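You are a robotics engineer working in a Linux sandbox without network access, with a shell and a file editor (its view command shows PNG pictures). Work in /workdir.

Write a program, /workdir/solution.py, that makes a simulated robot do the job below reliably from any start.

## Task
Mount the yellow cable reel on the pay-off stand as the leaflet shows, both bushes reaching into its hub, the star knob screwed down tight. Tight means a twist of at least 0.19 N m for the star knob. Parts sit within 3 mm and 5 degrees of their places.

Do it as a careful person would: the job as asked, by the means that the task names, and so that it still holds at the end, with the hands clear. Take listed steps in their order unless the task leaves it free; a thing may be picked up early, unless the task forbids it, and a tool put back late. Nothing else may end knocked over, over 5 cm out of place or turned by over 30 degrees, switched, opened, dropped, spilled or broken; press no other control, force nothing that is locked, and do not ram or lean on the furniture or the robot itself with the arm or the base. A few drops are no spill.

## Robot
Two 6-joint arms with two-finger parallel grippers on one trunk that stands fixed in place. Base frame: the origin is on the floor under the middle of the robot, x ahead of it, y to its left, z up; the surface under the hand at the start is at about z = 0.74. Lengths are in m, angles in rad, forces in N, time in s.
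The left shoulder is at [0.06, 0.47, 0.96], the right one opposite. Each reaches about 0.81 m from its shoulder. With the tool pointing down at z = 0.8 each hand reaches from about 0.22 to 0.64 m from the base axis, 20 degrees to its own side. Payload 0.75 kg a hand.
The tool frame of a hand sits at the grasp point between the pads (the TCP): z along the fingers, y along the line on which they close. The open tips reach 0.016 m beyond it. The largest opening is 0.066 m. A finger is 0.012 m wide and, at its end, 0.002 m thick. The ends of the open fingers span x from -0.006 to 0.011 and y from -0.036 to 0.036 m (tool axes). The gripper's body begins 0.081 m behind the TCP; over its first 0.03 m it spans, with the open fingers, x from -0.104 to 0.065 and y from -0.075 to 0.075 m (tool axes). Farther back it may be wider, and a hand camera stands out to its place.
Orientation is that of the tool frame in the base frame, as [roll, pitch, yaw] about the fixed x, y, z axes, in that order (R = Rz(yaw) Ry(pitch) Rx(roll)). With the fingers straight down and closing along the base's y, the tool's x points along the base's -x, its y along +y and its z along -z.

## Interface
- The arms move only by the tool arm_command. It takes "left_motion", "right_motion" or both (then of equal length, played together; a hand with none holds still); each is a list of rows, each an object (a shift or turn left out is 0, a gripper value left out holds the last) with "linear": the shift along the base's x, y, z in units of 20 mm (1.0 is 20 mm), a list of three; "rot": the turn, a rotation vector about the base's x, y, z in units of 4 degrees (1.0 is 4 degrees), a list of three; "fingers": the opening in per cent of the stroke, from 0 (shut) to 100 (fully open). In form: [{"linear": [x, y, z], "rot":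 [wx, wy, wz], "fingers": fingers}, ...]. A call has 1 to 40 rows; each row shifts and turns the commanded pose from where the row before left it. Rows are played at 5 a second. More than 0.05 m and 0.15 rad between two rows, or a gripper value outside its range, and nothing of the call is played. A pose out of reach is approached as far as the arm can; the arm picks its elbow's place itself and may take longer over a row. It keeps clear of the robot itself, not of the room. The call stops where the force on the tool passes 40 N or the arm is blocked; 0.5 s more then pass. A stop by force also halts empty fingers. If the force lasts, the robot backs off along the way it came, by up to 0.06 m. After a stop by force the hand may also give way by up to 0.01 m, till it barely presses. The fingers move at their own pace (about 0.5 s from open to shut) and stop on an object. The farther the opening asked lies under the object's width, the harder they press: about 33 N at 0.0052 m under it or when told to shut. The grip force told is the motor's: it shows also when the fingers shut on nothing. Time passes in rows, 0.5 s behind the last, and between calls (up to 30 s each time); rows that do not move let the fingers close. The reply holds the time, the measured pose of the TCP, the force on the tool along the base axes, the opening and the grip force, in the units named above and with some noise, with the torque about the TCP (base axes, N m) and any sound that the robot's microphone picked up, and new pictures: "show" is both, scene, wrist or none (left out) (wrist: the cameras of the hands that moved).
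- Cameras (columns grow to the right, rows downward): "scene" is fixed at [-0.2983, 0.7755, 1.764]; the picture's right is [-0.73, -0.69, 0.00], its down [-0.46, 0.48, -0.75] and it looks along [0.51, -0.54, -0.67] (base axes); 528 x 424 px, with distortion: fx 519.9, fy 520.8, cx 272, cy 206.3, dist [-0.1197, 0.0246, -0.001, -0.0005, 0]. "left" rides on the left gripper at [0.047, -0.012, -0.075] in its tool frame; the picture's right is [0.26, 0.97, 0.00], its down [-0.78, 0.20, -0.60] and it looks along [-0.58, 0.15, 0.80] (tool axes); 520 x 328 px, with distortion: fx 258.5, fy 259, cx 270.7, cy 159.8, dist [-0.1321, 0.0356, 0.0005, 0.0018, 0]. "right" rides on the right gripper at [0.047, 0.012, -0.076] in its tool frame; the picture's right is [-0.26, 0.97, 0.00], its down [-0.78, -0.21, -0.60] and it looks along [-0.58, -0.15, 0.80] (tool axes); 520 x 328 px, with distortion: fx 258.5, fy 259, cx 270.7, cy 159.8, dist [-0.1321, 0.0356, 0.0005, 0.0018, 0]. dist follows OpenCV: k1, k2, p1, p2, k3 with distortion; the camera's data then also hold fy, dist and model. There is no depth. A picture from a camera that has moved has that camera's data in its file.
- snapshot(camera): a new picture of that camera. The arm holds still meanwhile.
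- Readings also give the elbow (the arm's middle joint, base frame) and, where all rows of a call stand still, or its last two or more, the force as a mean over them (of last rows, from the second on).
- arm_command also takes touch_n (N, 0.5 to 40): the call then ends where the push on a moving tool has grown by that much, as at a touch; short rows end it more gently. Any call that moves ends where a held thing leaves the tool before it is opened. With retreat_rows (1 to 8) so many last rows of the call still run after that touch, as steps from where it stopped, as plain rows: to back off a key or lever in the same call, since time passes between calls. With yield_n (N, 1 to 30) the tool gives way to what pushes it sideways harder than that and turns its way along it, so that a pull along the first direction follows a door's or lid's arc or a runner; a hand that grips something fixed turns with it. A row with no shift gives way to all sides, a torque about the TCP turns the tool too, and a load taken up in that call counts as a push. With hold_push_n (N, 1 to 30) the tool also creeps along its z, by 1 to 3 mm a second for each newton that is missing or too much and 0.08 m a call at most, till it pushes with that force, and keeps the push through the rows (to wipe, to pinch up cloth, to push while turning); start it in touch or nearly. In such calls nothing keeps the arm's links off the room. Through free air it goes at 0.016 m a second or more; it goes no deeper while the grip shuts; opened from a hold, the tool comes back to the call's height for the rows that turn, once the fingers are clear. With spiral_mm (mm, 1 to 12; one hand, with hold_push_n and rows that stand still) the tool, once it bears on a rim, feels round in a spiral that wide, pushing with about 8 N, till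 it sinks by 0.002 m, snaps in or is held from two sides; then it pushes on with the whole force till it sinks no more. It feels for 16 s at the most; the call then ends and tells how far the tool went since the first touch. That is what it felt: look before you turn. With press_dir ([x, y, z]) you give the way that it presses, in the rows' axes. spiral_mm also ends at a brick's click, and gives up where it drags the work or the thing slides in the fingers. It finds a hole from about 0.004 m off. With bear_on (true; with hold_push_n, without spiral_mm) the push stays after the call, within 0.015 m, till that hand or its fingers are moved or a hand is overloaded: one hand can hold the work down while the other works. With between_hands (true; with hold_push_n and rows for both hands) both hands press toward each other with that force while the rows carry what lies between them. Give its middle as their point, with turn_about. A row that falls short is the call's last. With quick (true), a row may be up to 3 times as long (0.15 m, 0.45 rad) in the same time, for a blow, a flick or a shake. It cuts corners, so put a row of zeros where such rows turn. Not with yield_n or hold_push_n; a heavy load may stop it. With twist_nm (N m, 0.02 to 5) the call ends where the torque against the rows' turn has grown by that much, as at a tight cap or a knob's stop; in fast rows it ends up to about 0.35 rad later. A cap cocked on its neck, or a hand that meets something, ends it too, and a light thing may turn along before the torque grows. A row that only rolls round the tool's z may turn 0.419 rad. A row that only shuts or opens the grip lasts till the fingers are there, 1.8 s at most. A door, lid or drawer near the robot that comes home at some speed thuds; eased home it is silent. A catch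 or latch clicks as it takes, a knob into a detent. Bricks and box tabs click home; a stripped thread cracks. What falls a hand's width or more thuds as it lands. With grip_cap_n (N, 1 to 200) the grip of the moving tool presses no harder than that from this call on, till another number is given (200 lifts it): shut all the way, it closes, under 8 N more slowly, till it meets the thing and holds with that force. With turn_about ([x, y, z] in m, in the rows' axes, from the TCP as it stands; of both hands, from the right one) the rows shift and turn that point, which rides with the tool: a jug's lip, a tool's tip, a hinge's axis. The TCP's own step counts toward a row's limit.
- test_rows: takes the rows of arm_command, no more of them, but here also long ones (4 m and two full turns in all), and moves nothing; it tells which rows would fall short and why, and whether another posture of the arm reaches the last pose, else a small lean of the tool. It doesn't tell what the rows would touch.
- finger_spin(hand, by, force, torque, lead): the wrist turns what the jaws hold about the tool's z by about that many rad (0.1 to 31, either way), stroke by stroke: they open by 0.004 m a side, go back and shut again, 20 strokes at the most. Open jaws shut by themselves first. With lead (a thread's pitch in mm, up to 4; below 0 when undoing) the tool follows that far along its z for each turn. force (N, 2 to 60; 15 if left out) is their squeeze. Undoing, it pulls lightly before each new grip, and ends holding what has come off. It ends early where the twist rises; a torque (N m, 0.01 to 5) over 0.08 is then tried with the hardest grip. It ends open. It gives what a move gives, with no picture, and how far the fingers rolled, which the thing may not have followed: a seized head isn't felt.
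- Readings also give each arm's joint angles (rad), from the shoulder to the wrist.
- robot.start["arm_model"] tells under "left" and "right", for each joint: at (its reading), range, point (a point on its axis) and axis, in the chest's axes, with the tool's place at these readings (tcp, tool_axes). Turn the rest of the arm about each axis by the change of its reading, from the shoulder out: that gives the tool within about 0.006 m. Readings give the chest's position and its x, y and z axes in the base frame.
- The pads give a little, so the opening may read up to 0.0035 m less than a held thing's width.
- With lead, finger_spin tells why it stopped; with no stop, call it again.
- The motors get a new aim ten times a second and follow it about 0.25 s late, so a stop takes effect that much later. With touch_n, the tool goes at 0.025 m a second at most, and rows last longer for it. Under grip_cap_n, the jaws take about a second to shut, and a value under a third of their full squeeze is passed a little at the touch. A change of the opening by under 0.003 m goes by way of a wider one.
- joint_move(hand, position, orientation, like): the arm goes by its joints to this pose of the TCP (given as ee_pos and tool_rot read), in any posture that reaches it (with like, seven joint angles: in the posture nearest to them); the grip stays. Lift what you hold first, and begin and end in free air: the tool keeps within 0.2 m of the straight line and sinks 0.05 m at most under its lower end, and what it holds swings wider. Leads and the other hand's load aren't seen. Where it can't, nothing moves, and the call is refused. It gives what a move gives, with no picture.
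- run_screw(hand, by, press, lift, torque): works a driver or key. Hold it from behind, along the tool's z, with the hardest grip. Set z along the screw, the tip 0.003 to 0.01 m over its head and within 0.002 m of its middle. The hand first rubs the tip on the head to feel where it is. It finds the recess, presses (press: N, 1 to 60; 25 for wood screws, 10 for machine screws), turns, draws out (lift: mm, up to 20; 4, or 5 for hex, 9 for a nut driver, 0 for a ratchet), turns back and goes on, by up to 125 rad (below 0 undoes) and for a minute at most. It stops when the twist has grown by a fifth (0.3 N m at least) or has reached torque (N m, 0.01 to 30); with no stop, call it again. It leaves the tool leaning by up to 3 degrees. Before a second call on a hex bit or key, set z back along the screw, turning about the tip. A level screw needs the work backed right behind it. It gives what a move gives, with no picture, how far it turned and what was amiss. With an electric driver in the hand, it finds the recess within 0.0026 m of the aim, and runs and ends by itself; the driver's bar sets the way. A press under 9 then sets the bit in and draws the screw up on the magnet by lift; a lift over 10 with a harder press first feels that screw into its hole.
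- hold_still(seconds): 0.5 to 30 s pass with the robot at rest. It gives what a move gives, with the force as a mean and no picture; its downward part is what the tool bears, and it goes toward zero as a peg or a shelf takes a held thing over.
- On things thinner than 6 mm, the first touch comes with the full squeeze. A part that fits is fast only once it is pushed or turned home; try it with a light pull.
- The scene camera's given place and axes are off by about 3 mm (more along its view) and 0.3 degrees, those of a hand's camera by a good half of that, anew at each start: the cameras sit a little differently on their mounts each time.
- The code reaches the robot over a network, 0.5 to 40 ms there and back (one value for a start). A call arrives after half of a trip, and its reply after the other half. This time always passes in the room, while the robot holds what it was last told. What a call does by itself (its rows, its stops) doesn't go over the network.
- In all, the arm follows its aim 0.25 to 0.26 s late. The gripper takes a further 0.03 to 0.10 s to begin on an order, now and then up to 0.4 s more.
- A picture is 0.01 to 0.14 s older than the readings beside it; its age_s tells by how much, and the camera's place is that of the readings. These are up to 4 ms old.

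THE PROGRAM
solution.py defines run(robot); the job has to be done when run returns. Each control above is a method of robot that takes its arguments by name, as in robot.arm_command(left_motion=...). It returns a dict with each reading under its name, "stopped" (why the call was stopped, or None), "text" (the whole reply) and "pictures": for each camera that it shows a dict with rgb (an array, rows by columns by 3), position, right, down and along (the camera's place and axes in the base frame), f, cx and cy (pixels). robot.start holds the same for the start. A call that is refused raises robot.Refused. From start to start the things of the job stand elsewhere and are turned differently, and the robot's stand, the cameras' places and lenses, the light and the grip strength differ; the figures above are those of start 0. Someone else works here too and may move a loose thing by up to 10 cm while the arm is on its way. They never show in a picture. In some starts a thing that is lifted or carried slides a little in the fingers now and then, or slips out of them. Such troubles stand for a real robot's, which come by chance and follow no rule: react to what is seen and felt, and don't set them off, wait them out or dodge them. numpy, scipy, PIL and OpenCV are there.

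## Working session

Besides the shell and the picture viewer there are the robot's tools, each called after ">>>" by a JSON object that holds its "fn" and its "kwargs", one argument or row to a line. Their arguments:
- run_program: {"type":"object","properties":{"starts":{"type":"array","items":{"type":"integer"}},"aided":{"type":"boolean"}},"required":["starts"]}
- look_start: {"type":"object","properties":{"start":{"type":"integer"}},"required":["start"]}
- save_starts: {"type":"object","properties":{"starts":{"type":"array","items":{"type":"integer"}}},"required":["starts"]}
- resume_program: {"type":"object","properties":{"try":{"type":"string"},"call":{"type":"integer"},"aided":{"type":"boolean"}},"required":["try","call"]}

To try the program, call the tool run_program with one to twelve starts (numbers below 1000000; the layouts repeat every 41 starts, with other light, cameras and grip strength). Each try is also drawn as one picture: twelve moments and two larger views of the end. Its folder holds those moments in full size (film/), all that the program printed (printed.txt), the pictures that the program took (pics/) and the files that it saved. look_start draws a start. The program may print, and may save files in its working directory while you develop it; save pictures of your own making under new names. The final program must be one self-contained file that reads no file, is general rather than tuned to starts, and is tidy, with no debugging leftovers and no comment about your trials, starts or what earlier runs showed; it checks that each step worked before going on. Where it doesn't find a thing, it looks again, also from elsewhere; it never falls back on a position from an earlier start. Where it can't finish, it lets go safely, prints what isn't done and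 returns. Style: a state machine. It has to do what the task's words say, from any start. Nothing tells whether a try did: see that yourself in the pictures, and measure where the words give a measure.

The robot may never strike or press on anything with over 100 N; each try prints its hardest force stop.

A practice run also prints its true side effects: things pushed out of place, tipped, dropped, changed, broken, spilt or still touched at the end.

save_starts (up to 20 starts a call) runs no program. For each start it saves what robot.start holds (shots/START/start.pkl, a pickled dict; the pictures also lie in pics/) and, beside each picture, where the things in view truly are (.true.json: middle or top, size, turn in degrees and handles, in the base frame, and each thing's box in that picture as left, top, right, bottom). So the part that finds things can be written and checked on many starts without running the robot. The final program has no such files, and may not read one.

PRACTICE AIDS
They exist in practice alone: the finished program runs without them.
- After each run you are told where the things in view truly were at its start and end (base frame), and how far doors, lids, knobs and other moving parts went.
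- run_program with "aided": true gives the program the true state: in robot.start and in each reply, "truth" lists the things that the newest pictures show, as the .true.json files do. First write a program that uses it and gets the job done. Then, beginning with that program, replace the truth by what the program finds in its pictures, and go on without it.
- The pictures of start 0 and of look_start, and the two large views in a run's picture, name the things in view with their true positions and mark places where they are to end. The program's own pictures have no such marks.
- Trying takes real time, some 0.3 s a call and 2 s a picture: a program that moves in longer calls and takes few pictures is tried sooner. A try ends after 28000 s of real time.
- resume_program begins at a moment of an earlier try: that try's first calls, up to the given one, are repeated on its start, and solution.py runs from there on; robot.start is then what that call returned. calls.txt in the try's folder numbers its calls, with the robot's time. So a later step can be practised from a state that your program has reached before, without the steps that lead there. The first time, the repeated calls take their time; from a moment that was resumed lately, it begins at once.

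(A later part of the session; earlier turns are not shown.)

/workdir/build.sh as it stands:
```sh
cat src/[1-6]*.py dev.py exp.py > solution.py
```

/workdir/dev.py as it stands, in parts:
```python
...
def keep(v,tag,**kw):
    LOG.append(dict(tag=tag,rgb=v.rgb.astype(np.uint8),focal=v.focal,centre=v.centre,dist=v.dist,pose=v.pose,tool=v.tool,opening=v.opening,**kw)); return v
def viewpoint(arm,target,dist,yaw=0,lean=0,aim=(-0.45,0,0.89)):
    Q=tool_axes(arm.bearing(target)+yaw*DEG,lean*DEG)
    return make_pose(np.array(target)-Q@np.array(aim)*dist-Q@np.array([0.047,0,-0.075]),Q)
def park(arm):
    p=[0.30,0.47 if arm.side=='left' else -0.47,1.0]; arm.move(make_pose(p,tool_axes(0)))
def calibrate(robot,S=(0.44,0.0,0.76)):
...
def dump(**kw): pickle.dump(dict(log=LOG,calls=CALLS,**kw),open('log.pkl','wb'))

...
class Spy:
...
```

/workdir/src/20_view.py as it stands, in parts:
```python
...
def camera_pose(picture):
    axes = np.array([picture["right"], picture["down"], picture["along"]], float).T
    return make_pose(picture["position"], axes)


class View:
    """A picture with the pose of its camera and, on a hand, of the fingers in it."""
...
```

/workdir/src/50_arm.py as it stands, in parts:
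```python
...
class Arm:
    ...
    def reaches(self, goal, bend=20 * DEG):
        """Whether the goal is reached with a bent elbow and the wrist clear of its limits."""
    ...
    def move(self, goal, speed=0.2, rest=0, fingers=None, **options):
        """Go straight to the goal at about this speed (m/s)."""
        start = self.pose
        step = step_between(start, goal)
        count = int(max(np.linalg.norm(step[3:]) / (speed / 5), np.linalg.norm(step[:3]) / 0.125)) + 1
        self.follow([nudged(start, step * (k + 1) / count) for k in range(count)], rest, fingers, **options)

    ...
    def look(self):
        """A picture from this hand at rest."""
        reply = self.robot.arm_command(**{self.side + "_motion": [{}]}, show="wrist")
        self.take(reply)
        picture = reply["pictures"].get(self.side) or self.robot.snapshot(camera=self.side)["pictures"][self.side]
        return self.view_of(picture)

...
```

```bash
cd /workdir; cat exp.py; echo -------; cat exp_reel.py; echo ------; cat exp_stack.py; echo -----; cat tl.py lay.py; python3 lay.py
```

```text
KEY=['disc','lower','reel','upper','spring','knob']
def pick(robot,room,a,n,P):
    opts=[]
    for lean in (LEANS if n!='reel' else [45*DEG]):
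        if reaches_spindle(room,a,P,lean):
            o=best_grip(room,a,P,P.pose,lean)
            if o: opts.append((o[0]+lean/(10*DEG),lean,o[1]))
    cost,lean,G=min(opts,key=lambda o:o[0]); yaw=yaw_of(G)+np.pi
    print(n,'lean',round(lean/DEG),'turn',round(wrapped(yaw-a.bearing(P.pose[:3,3]))/DEG),'cost',round(cost,1))
    a.move(raised(G,.93-G[2,3]),fingers=.066)
    up=nudged(G,np.r_[0,0,0,-G[:3,2]*(.045 if n!='reel' else .07)]); a.move(up)
    v=a.look(); f=see(v,n,P.pose,.025); keep(v,'pre',n=n,part=f.pose); print('  seen',f.position.round(4),round(f.support,2),round(f.count))
    if f.support<.5: raise Trouble('moved')
    p=upright(f.position,yaw_of(f.pose))
    if n=='knob': yaw+=wrapped(yaw_of(p)+30*DEG-yaw,np.pi/3)
    G=P.grasp(p[:3,3],yaw,lean); print('  gap',room.clearance(G,P.opening,[P]))
    a.move(raised(G,.025),.08,fingers=P.opening); a.settle(raised(G,.025),1*MM,3*MM); a.move(G,.04,rest=1); print('  ',err(a,G))
    if a.pose[2,3]-G[2,3]>.005: raise Trouble('blocked')
    a.settle(G,1*MM,1*MM,tries=2); print('  ',err(a,G),a.force)
    a.grip(0); print('  grip',a.opening,err(a,G),a.force)
    if a.opening<.01: raise Trouble('empty')
    H=inverse(a.pose)@p; P.pose=None
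    a.move(raised(a.pose,.03),.06); H,v=inhand(a,n,H,'lifted')
    return H
def over(robot,a,n,H,cal):
    S=cal.stand
    def at(h):
        now=a.pose@H; T=upright(cal.stand[:3,3]+[0,0,h],yaw_of(now))@inverse(H)
        turn=wrapped(a.bearing(S[:3,3])-yaw_of(T)-np.pi)
        return upright(cal.stand[:3,3]+[0,0,h],yaw_of(now)+turn)@inverse(H)
    a.move(raised(a.pose,at(CARRY)[2,3]-a.pose[2,3])); a.move(at(CARRY)); a.move(at(.163),.05,rest=1)
    H,v=inhand(a,n,H,'over'); P=a.pose@H; b=BODY[n]
    f=fit_stand(v,S,bare=False,hidden=lambda X:b.crossings(apply(inverse(P),v.eye),apply(inverse(P),X),2*MM)[0])
    if f is not None:
        e=step_between(S,f.pose); print('  stand',round(f.support,2),round(f.count),np.degrees(e[:3]).round(2),(e[3:]*1e3).round(1),'top',((apply(f.pose,[0,0,.151])-apply(S,[0,0,.151]))*1e3).round(1))
    T=at(.16); print('  settle',a.settle(T,slack=.003,held=H),err(a,T))
    return H,T

def rep(a,H,cal,tag):
    K=inverse(cal.stand)@a.pose@H; print(tag,'at',(K[:3,3]*1e3).round(1),'tilt',round(tilt_of(K)/DEG,1),'yaw',round(yaw_of(K)/DEG),'F',a.force,'M',a.torque,'open',a.opening,'call',a.robot.n)

def observe(o,cal,guess,tag):
    v=o.look(); b=REEL
    f=fit_stand(v,cal.stand,bare=False,hidden=lambda X:b.crossings(apply(inverse(guess),v.eye),apply(inverse(guess),X),4*MM)[0])
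    if f is None: print('no stand'); S=cal.stand
    else: S=f.pose; e=step_between(cal.stand,S); print('   stand',round(f.support,2),round(f.count),np.degrees(e[:3]).round(2),(e[3:]*1e3).round(1))
    g=S@inverse(cal.stand)@guess
    r=align(v,b,g,[4*DEG]*2+[1e-4]+[.005,.005,.008],(8,5,3,2,1.5,1.5)); keep(v,tag,n='reel',part=r.pose,stand=S)
    K=inverse(S)@r.pose; print('   seen',tag,(K[:3,3]*1e3).round(1),'mid',(apply(K,[0,0,.033])*1e3).round(1),'axis',np.degrees(K[:2,2]).round(1),round(r.support,2),round(r.count))
    return K
def goal_for(a,H,cal,h,d=(0,0)):
    return upright(cal.stand[:3,3]+[d[0],d[1],h],yaw_of(a.pose@H))@inverse(H)

def kpose(cal,h,yaw,d=(0,0)): return upright(cal.stand[:3,3]+[d[0],d[1],h],yaw)

def sway(a,H,shifts,turns):
    """tool poses that shift the held origin by waist and wrist only, and turn it about the vertical"""
    J=a.chain.forward(a.joints+a.errors[:6])[1]; now=a.pose
    J[3:]+=np.cross(J[:3].T,now[:3,:3]@H[:3,3]).T
    M=np.linalg.inv(J[3:5][:,[0,4]]); out=[]
    for d,t in zip(shifts,turns):
        q=a.joints.copy(); q[[0,4]]+=M@d; K=a.tool_at(q,a.errors)@H
        out.append(K@upright([0,0,0],t)@inverse(H))
    return out

def run(robot):
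  robot=Spy(robot); robot.n=299; L,R,cal,D=restore(robot,'017_start16',16); H=D['H']; a=R; P=make_parts()[5]; B=a.bearing(cal.stand[:3,3])
  def r(tag): rep(a,H,cal,tag)
  def z(): return (a.pose@H)[2,3]-.74
  def attempt(y,d):
        iH=inverse(H)
        for _ in range(3):
            a.move(kpose(cal,.158,y)@iH,.03,rest=1)
            if z()>.154: break
        a.settle(kpose(cal,.154,y,d)@iH,.7*MM,2*MM,H,3); c=(a.pose@H)[:2,3]-cal.stand[:2,3]
        a.command([{}]*5,hold_push_n=6,spiral_mm=4,press_dir=[0,0,-1]); r('from %s %s'%((c*1e3).round(1),'IN' if z()<.1485 else 'no'))
        return z()<.1485
  try:
    y=yaw_of(a.pose@H)
    for k in range(5):
        if attempt(y,(0,0)): break
    y=yaw_of(a.pose@H); h=z(); iH=inverse(H); C=(a.pose@H)[:3,3].copy()
    a.follow([kpose(cal,h-.002,y-t*DEG)@iH for t in np.arange(7,92,7)],rest=1); r('started'); h=.1455
    def gr(t,lean): return P.grasp(cal.stand[:3,3]+[0,0,h],B+t,lean)@upright([.0037,0,0])
    for k in range(12):
        half=130*DEG; n=int(2*half/.135)+2
        a.grip(.06); now=wrapped(yaw_of(a.pose)+np.pi-B); e0=err(a,gr(now,0))
        path=[gr(t,0) for t in np.linspace(now,half,n)[1:]]; a.follow(path); e=err(a,path[-1]); a.settle(path[-1],1.2*MM,3*MM,tries=2)
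        a.follow([gr(t,0) for t in np.linspace(half,-half,n)[1:]],fingers=0,free=False,twist_nm=.2,grip_cap_n=15)
        t=wrapped(yaw_of(a.pose)+np.pi-B); h=max(.137,h-(half-t)/2/np.pi*.0015)
        print(k,e0,e,'w',a.opening,'to',round(t/DEG),'F',a.force,'M',a.torque,robot.n,CALLS[-1][2]['t'],end=' '); tr(robot,'knob')
        if a.stopped: break
    a.grip(.06); a.move(gr(40*DEG,0)); a.settle(gr(40*DEG,0)); v=a.look(); K=kpose(cal,h,0); f=see(v,'knob',K,.004); y=yaw_of(f.pose); print('seen',(f.position-cal.stand[:3,3])*1e3,y/DEG); tr(robot,'knob')
    t0=wrapped(y+15*DEG-B,30*DEG)+30*DEG; a.move(gr(t0,0)); a.settle(gr(t0,0)); a.grip(0,grip_cap_n=200)
    for t in list(range(0,31,3))+list(range(33,-1,-3))+list(range(-3,-60,-3)):
        t=t if 0 else t
        break
    seq=list(range(0,25,4))+list(range(20,-70,-4))
    for t in seq:
        a.follow([gr(t0+t*DEG,0)],rest=1,free=False); x=CALLS[-1][2]
        print('cmd',t,'hand',round((wrapped(yaw_of(a.pose)+np.pi-B)-t0)/DEG,1),'M',a.torque,'w',a.opening,end=' '); tr(robot,'knob')
        if a.torque[2]>1.3: break
    a.grip(.06); tr(robot,'knob')
  except Trouble as e: print('trouble',e)
  finally: dump(stand=cal.stand,truth=D['truth'],errors=[L.errors,R.errors],H=H)
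-------
KEY=['disc','lower','reel','upper','spring','knob']
def pick(robot,room,a,n,P):
    opts=[]
    for lean in (LEANS if n!='reel' else [45*DEG]):
        if reaches_spindle(room,a,P,lean):
            o=best_grip(room,a,P,P.pose,lean)
            if o: opts.append((o[0]+lean/(10*DEG),lean,o[1]))
    cost,lean,G=min(opts,key=lambda o:o[0]); yaw=yaw_of(G)+np.pi
    print(n,'lean',round(lean/DEG),'turn',round(wrapped(yaw-a.bearing(P.pose[:3,3]))/DEG),'cost',round(cost,1))
    a.move(raised(G,.93-G[2,3]),fingers=.066)
    up=nudged(G,np.r_[0,0,0,-G[:3,2]*(.045 if n!='reel' else .07)]); a.move(up)
    v=a.look(); f=see(v,n,P.pose,.025); keep(v,'pre',n=n,part=f.pose); print('  seen',f.position.round(4),round(f.support,2),round(f.count))
    if f.support<.5: raise Trouble('moved')
    p=upright(f.position,yaw_of(f.pose))
    if n=='knob': yaw+=wrapped(yaw_of(p)+30*DEG-yaw,np.pi/3)
    G=P.grasp(p[:3,3],yaw,lean); print('  gap',room.clearance(G,P.opening,[P]))
    a.move(raised(G,.025),.08,fingers=P.opening); a.settle(raised(G,.025),1*MM,3*MM); a.move(G,.04,rest=1); print('  ',err(a,G))
    if a.pose[2,3]-G[2,3]>.005: raise Trouble('blocked')
    a.settle(G,1*MM,1*MM,tries=2); print('  ',err(a,G),a.force)
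    a.grip(0); print('  grip',a.opening,err(a,G),a.force)
    if a.opening<.01: raise Trouble('empty')
    H=inverse(a.pose)@p; P.pose=None
    a.move(raised(a.pose,.03),.06); H,v=inhand(a,n,H,'lifted')
    return H
def over(robot,a,n,H,cal):
    S=cal.stand
    def at(h):
        now=a.pose@H; T=upright(cal.stand[:3,3]+[0,0,h],yaw_of(now))@inverse(H)
        turn=wrapped(a.bearing(S[:3,3])-yaw_of(T)-np.pi)
        return upright(cal.stand[:3,3]+[0,0,h],yaw_of(now)+turn)@inverse(H)
    a.move(raised(a.pose,at(CARRY)[2,3]-a.pose[2,3])); a.move(at(CARRY)); a.move(at(.163),.05,rest=1)
    H,v=inhand(a,n,H,'over'); P=a.pose@H; b=BODY[n]
    f=fit_stand(v,S,bare=False,hidden=lambda X:b.crossings(apply(inverse(P),v.eye),apply(inverse(P),X),2*MM)[0])
    if f is not None:
        e=step_between(S,f.pose); print('  stand',round(f.support,2),round(f.count),np.degrees(e[:3]).round(2),(e[3:]*1e3).round(1),'top',((apply(f.pose,[0,0,.151])-apply(S,[0,0,.151]))*1e3).round(1))
    T=at(.16); print('  settle',a.settle(T,slack=.003,held=H),err(a,T))
    return H,T

def rep(a,H,cal,tag):
    K=inverse(cal.stand)@a.pose@H; print(tag,'at',(K[:3,3]*1e3).round(1),'tilt',round(tilt_of(K)/DEG,1),'yaw',round(yaw_of(K)/DEG),'F',a.force,'M',a.torque,'open',a.opening,'call',a.robot.n)

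def observe(o,cal,guess,tag):
    v=o.look(); b=REEL
    f=fit_stand(v,cal.stand,bare=False,hidden=lambda X:b.crossings(apply(inverse(guess),v.eye),apply(inverse(guess),X),4*MM)[0])
    if f is None: print('no stand'); S=cal.stand
    else: S=f.pose; e=step_between(cal.stand,S); print('   stand',round(f.support,2),round(f.count),np.degrees(e[:3]).round(2),(e[3:]*1e3).round(1))
    g=S@inverse(cal.stand)@guess
    r=align(v,b,g,[4*DEG]*2+[1e-4]+[.005,.005,.008],(8,5,3,2,1.5,1.5)); keep(v,tag,n='reel',part=r.pose,stand=S)
    K=inverse(S)@r.pose; print('   seen',tag,(K[:3,3]*1e3).round(1),'mid',(apply(K,[0,0,.033])*1e3).round(1),'axis',np.degrees(K[:2,2]).round(1),round(r.support,2),round(r.count))
    return K
def goal_for(a,H,cal,h,d=(0,0)):
    return upright(cal.stand[:3,3]+[d[0],d[1],h],yaw_of(a.pose@H))@inverse(H)
def run(robot):
  robot=Spy(robot); robot.n=95; L,R,cal,D=restore(robot,'013_start16',16); TT=D['truth']; parts=make_parts(); room=Room(cal,parts)
  parts[2].low=.052
  room.leaflet=upright([.652,0,.74]); H=None
  for n,P in zip(KEY,parts): P.pose=upright([TT[n][0],TT[n][1]-.005,.74],-66*DEG)
  for P in parts[:2]: P.pose=raised(cal.stand,P.seat)
  try:
    n='reel'; P=parts[2]; a=L
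    H=pick(robot,room,a,n,P); H,T=over(robot,a,n,H,cal)
    a.move(goal_for(a,H,cal,.06),.04,rest=1)
    R.move(viewpoint(R,cal.stand[:3,3]+[0,0,.05],.34,0,22)); d=np.zeros(2); rad=heading(a.bearing(cal.stand[:3,3]))[:2]; yaw=yaw_of(a.pose)+np.pi
    for k,off in enumerate((0,0,-3,0)):
        for i in range(3):
            a.settle(goal_for(a,H,cal,.057,d+off*MM*rad),.5*MM,2*MM,H); rep(a,H,cal,'settled'); tr(robot,'reel')
            K=observe(R,cal,a.pose@H,'held'); d=(a.pose@H)[:2,3]-cal.stand[:2,3]-K[:2,3]
            if np.linalg.norm(K[:2,3]-off*MM*rad)<.7*MM: break
        a.grip(.05); tr(robot,'reel'); K=observe(R,cal,raised(cal.stand,.044),'let go')
        if K[2,3]>.043:
            a.move(raised(a.pose,.07),.08); a.grip(0)
            low=K[:2,2]/np.linalg.norm(K[:2,2]); spot=cal.stand[:3,3]+np.r_[low*.062,.112]
            if low@rad<.3:
                G=make_pose(spot,tool_axes(yaw,30*DEG)); G=G@upright([0,0,-.016])
                a.move(raised(G,.05)); a.move(raised(G,.008),.05); a.move(raised(G,-.014),.02,rest=2); print('pressed',err(a,G),a.force); tr(robot,'reel')
                a.move(raised(G,.06),.08); tr(robot,'reel'); K=observe(R,cal,raised(cal.stand,.044),'pressed')
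            a.grip(.052)
        if k==3 and K[2,3]<.043: break
        W=cal.stand@K; G=P.grasp(W[:3,3]-np.r_[d*0,0],yaw,45*DEG)
        if a.pose[2,3]>G[2,3]+.03: a.move(raised(G,.06),.08)
        a.move(G,.04,rest=1); a.settle(G,1*MM,1.5*MM); a.grip(0); H=inverse(a.pose)@W; a.move(raised(a.pose,.06-K[2,3]),.03,rest=1); H,v=inhand(a,n,H,'again')
    a.move(raised(a.pose,.74+.18-a.pose[2,3]),.1); a.grip(.066); park(a); P.pose=raised(cal.stand,P.seat)
    for n,P in list(zip(KEY,parts))[3:]:
        a=R
        H=pick(robot,room,a,n,P); H,T=over(robot,a,n,H,cal); rep(a,H,cal,'over')
        if n=='knob': break
        G=raised(T,.14-.16); a.move(G,.02,rest=1)
        G=raised(T,P.seat+.002-.16); a.move(G,.04,rest=1,touch_n=20); rep(a,H,cal,'low')
        a.grip(min(.066,a.opening+.014)); a.move(raised(a.pose,.74+.18-a.pose[2,3]),.1); a.grip(.066); keep(a.look(),'after',n=n); 
        tr(robot,P.name.split()[-1]); P.pose=raised(cal.stand,P.seat)
  except Trouble as e: print('trouble',e)
  finally: dump(stand=cal.stand,truth=TT,errors=[L.errors,R.errors],H=H)
------
KEY=['disc','lower','reel','upper','spring','knob']
def pick(robot,room,a,n,P):
    opts=[]
    for lean in LEANS:
        if reaches_spindle(room,a,P,lean):
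            o=best_grip(room,a,P,P.pose,lean)
            if o: opts.append((o[0]+lean/(10*DEG),lean,o[1]))
    cost,lean,G=min(opts,key=lambda o:o[0]); yaw=yaw_of(G)+np.pi
    print(n,'lean',round(lean/DEG),'turn',round(wrapped(yaw-a.bearing(P.pose[:3,3]))/DEG),'cost',round(cost,1))
    a.move(raised(G,.93-G[2,3]),fingers=.066)
    up=nudged(G,np.r_[0,0,0,-G[:3,2]*(.045 if n!='reel' else .07)]); a.move(up)
    v=a.look(); f=see(v,n,P.pose,.025); keep(v,'pre',n=n,part=f.pose); print('  seen',f.position.round(4),round(f.support,2),round(f.count))
    if f.support<.5: raise Trouble('moved')
    p=upright(f.position,yaw_of(f.pose))
    if n=='knob': yaw+=wrapped(yaw_of(p)-yaw,np.pi/3)
    G=P.grasp(p[:3,3],yaw,lean); print('  gap',room.clearance(G,P.opening,[P]))
    a.move(raised(G,.025),.08,fingers=P.opening); a.settle(raised(G,.025),1*MM,3*MM); a.move(G,.04,rest=1); print('  ',err(a,G))
    if a.pose[2,3]-G[2,3]>.005: raise Trouble('blocked')
    a.settle(G,tries=2); print('  ',err(a,G),a.force)
    a.grip(0); print('  grip',a.opening,err(a,G),a.force)
    if a.opening<.01: raise Trouble('empty')
    H=inverse(a.pose)@p; P.pose=None
    a.move(raised(a.pose,.03),.06); H,v=inhand(a,n,H,'lifted')
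    return H
def over(robot,a,n,H,cal):
    S=cal.stand
    def at(h):
        now=a.pose@H; T=upright(cal.stand[:3,3]+[0,0,h],yaw_of(now))@inverse(H)
        turn=wrapped(a.bearing(S[:3,3])-yaw_of(T)-np.pi)
        return upright(cal.stand[:3,3]+[0,0,h],yaw_of(now)+turn)@inverse(H)
    a.move(raised(a.pose,at(CARRY)[2,3]-a.pose[2,3])); a.move(at(CARRY)); a.move(at(.163),.05,rest=1)
    H,v=inhand(a,n,H,'over'); P=a.pose@H; b=BODY[n]
    f=fit_stand(v,S,bare=False,hidden=lambda X:b.crossings(apply(inverse(P),v.eye),apply(inverse(P),X),2*MM)[0])
    if f is not None:
        e=step_between(S,f.pose); print('  stand',round(f.support,2),round(f.count),np.degrees(e[:3]).round(2),(e[3:]*1e3).round(1),'top',((apply(f.pose,[0,0,.151])-apply(S,[0,0,.151]))*1e3).round(1))
    T=at(.16); print('  settle',a.settle(T),err(a,T))
    return H,T
def knob(robot,a,H,T,cal):
    def rep(tag): 
        K=inverse(cal.stand)@a.pose@H; print(tag,'knob at',(K[:3,3]*1e3).round(1),'tilt',round(tilt_of(K)/DEG,1),'yaw',round(yaw_of(K)/DEG),'F',a.force,'M',a.torque,'open',a.opening)
    K=T@H
    for k in (1,2): a.move(K@upright([0,0,0],k*60*DEG)@inverse(H))
    K=K@upright([0,0,0],120*DEG); print(a.settle(K@inverse(H),.5*MM,2*MM)); rep('wound')
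    a.move(raised(K,-.006)@inverse(H),.02,rest=1); print(a.settle(raised(K,-.006)@inverse(H),.5*MM,2*MM)); rep('near'); tr(robot,'knob')
    a.move(raised(K,-.014)@inverse(H),.01,rest=2,touch_n=8); rep('down'); tr(robot,'knob'); inhand(a,'knob',H,'on')
    a.command([{}]*5,hold_push_n=6); rep('push'); tr(robot,'knob')
    for k in range(4):
        a.command([{'rot':[0,0,-2.5*.6]}]*10+[{}]*2,hold_push_n=6,turn_about=((a.pose@H)[:3,3]-a.pose[:3,3]).tolist()); rep('turn'); tr(robot,'knob')
    inhand(a,'knob',H,'turned')
def run(robot):
  robot=Spy(robot); L,R,cal=calibrate(robot); TT=truth(robot); parts=make_parts(); room=Room(cal,parts)
  room.leaflet=upright([.652,0,.74])
  for n,P in zip(KEY,parts): P.pose=upright([TT[n][0],TT[n][1]-.005,.74],-66*DEG)
  try:
    for n,P in zip(KEY,parts):
        a=L if n=='reel' else R
        H=pick(robot,room,a,n,P); H,T=over(robot,a,n,H,cal)
        if n=='knob': knob(robot,a,H,T,cal); break
        lean=np.pi-tilt_of(T); low=max(P.seat-.003,.16-(T[2,3]-(.74+.151+.006-.081/np.cos(lean))))
        for h in (.145,.13,.115,.10,.08,.06,.045,low):
            if h<low: continue
            G=raised(T,h-.16); a.move(G,.04,rest=2,touch_n=20); print('  down',round(h,3),err(a,G),a.force)
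            if a.stopped: break
        H,v=inhand(a,n,H,'down')
        a.grip(min(.066,a.opening+.014)); a.move(raised(a.pose,.74+.18-a.pose[2,3]),.1); a.grip(.066); keep(a.look(),'after',n=n); park(a); tr(robot,P.name.split()[-1])
        P.pose=raised(cal.stand,P.seat)
  except Trouble as e: print('trouble',e)
  finally: dump(stand=cal.stand,truth=TT,errors=[L.errors,R.errors])
-----
import pickle,glob,time,sys
exec(''.join(open(f).read() for f in sorted(glob.glob('/workdir/src/[1-6]*.py'))))
np.set_printoptions(linewidth=200,suppress=True)
def mkview(l):
    v=View(dict(rgb=l['rgb'],f=l['focal'][0],fy=l['focal'][1],cx=l['centre'][0],cy=l['centre'][1],dist=l['dist']),l['pose'],l['tool'],l['opening']); return v
def crop(v,c,half,size=400,pts=(),gamma=1.0,label=''):
    u=v.project(np.array(c,float)); s=size/(2*half)
    M=np.array([[-s,0,size/2+s*u[0]],[0,-s,size/2+s*u[1]]])
    im=cv2.warpAffine((255*(v.rgb[:,:,::-1]/255)**gamma).astype(np.uint8),M,(size,size),flags=cv2.INTER_CUBIC)
    for P,col in pts:
        for q in v.project(P)@M[:,:2].T+M[:,2]: cv2.circle(im,(int(q[0]*16),int(q[1]*16)),14,col,-1,cv2.LINE_AA,4)
    cv2.putText(im,label,(3,14),0,0.45,(0,0,255),1)
    return im
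def sheet(ims,cols,name='/workdir/view/a.png'):
    ims=list(ims)
    while len(ims)%cols: ims.append(np.zeros_like(ims[0]))
    cv2.imwrite(name,np.vstack([np.hstack(ims[i:i+cols]) for i in range(0,len(ims),cols)]))
from tl import *
import json
LAY={}
for s in range(20):
    st=pickle.load(open(f'shots/{s}/start.pkl','rb')); T={}
    for f in glob.glob(f'shots/{s}/pics/*.true.json'):
        for t in json.load(open(f))['things']:
            n=t['name'].split()[-1]
            if n=='bush': n='lower' if t['tilt']<90 else 'upper'
            T[n]=np.array(t['centre'])
    S=None
    for c in ('scene','left','right'):
        p=st['pictures'][c]; v=View(p,camera_pose(p)); g=spot_stand(v)
        if g is not None: S=g[:3,3]; T['yaw']=yaw_of(g); T['by']=c; break
    T['stand']=S; LAY[s]=T
    d=lambda p:'(%.2f,%5.2f|%2.0f %2.0f)'%(p[0],p[1],100*np.hypot(p[0]-.06,p[1]-.47),100*np.hypot(p[0]-.06,p[1]+.47)) if p is not None else ' '*18
    print('%2d'%s,' '.join(n[:2]+d(T.get(n)) for n in('stand','disc','lower','reel','upper','spring','knob')),T.get('by'))
pickle.dump(LAY,open('lay.pkl','wb'))
 0 st(0.39, 0.10|50 66) di(0.43,-0.04|63 57) lo(0.45,-0.20|78 47) re(0.46, 0.33|43 89) up(0.33,-0.10|63 46) sp(0.26, 0.14|39 64) kn(0.53,-0.14|77 57) right
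 1 st(0.40, 0.08|51 64) di(0.26, 0.04|48 54) lo(0.28,-0.07|59 46) re(0.49, 0.26|48 85) up(0.40,-0.15|71 47) sp(0.47,-0.25|83 46) kn(0.36,-0.07|62 50) scene
 2 st(0.50,-0.04|67 62) di(0.33,-0.04|58 51) lo(0.34,-0.23|76 37) re(0.55, 0.24|54 87) up(0.56,-0.16|80 59) sp(0.35,-0.12|66 45) kn(0.61,-0.26|91 59) scene
 3 st(0.54,-0.08|73 62) di(0.41,-0.22|77 42) lo(0.46,-0.48|103 40) re(0.53, 0.14|57 77) up(0.54,-0.22|84 54) sp(0.40,-0.37|90 36) kn(0.61,-0.44|106 55) scene
 4 st(0.40, 0.02|56 60) di(0.25,-0.06|56 45) lo(0.49,-0.28|87 48) re(0.38, 0.27|38 81) up(0.36,-0.17|71 43) sp(0.28,-0.24|75 32) kn(0.51,-0.12|74 57) scene
 5 st(0.50, 0.12|56 74) di(0.37,-0.18|72 42) lo(0.35,-0.29|81 34) re(0.42, 0.42|37 97) up(0.37, 0.01|56 57) sp(0.45,-0.13|72 52) kn(0.57,-0.09|75 63) scene
 6 st(0.50, 0.06|60 69) di(0.36,-0.33|86 33) lo(0.63,-0.29|95 59) re(0.46, 0.38|41 94) up(0.36,-0.12|67 46) sp(0.54,-0.24|86 53) kn(0.60,-0.07|77 67) scene
 7 st(0.40, 0.08|52 64) di(0.43,-0.30|86 40) lo(0.24,-0.07|57 44) re(0.34, 0.27|34 79) up(0.33,-0.15|67 42) sp(0.39,-0.08|64 51) kn(0.45,-0.11|70 53) scene
 8 st(0.50, 0.11|56 73) di(0.36, 0.01|54 57) lo(0.46,-0.24|82 46) re(0.47, 0.33|44 89) up(0.42,-0.10|67 51) sp(0.33, 0.12|44 65) kn(0.56,-0.21|85 56) scene
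 9 st(0.40, 0.12|49 68) di(0.55,-0.23|85 55) lo(0.43,-0.02|61 58) re(0.30, 0.32|28 83) up(0.33,-0.02|56 53) sp(0.52,-0.09|72 60) kn(0.53, 0.12|58 75) scene
10 st(0.50, 0.09|59 71) di(0.47,-0.24|82 47) lo(0.34,-0.29|81 33) re(0.48, 0.32|44 89) up(0.54,-0.10|74 61) sp(0.30,-0.16|68 39) kn(0.39,-0.09|65 51) left
11 st(0.40, 0.07|52 64) di(0.33,-0.22|74 37) lo(0.27,-0.05|56 47) re(0.36, 0.25|37 78) up(0.37,-0.11|66 48) sp(0.44,-0.13|71 51) kn(0.27,-0.34|84 24) left
12 st(0.39, 0.06|52 63) di(0.40,-0.08|64 51) lo(0.48,-0.09|70 57) re(0.40, 0.29|38 83) up(0.30,-0.15|66 40) sp(0.46,-0.15|73 51) kn(0.25,-0.02|52 49) scene
13 st(0.40,-0.03|60 55) di                   lo                   re                   up                   sp                   kn                   scene
14 st(0.39, 0.06|53 62) di                   lo                   re                   up                   sp                   kn                   scene
15 st(0.45,-0.08|68 55) di                   lo                   re                   up                   sp                   kn                   scene
16 st(0.45,-0.07|66 56) di(0.32,-0.09|62 46) lo(0.36,-0.21|74 40) re(0.50, 0.22|51 82) up(0.56,-0.18|82 58) sp(0.42,-0.38|92 37) kn(0.51,-0.28|87 49) scene
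17 st(0.44,-0.02|62 59) di(0.28,-0.06|57 47) lo(0.62,-0.34|98 57) re(0.46, 0.23|46 80) up(0.51,-0.28|87 49) sp(0.49,-0.18|78 52) kn(0.29,-0.23|74 33) scene
18 st(0.50,-0.08|70 58) di(0.42,-0.48|101 36) lo(0.56,-0.21|84 56) re(0.46, 0.17|50 75) up(0.55,-0.33|93 51) sp(0.34,-0.37|89 29) kn(0.35,-0.09|63 48) scene
19 st(0.38, 0.00|56 57) di(0.44,-0.22|78 45) lo(0.32,-0.39|89 27) re(0.36, 0.23|39 76) up(0.28,-0.20|70 35) sp(0.38,-0.13|68 47) kn(0.26,-0.09|59 43) left
```

View /workdir/start0/pics/000_scene.png

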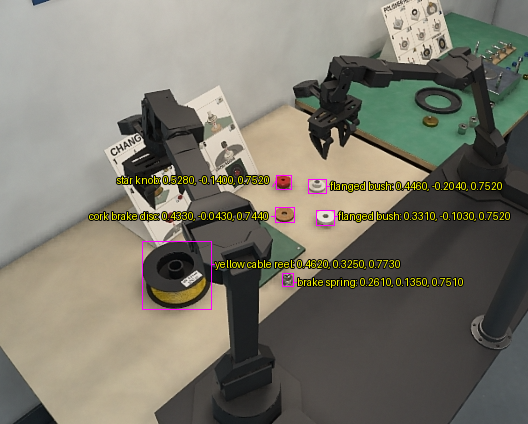

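```bash
cd /workdir; cp exp.py exp_knob.py; cat > exp.py <<'EOF'
def run(robot):
  robot=Spy(robot); L,R,cal=calibrate(robot)
  try:
    for a,s in ((L,1),(R,-1)):
        for x,y,d,l in ((.40,.30,.40,-10),(.55,.28,.33,0),(.33,.48,.33,-15),(.27,.12,.33,-20)):
            for dl in range(0,45,5):
                T=viewpoint(a,[x,s*y,.75],d,0,l+dl); T[2,3]=max(T[2,3],.93)
                if a.reaches(T): break
            else: print('skip',x,y); continue
            print(a.side,x,y,l+dl,T[:3,3].round(3))
            a.move(T,.25); keep(a.look(),'survey',joints=a.joints,side=a.side)
        park(a)
    r=robot.snapshot(camera='scene'); p=r['pictures']['scene']; keep(View(p,camera_pose(p)),'scene')
    print('t',r['t'])
  except Trouble as e: print('trouble',e)
  finally: dump(stand=cal.stand,truth=robot.start['truth'],truth2=r.get('truth'),errors=[L.errors,R.errors],mount=[L.mount_shift,R.mount_shift])
EOF
sh build.sh
```

```text
(no output)
```

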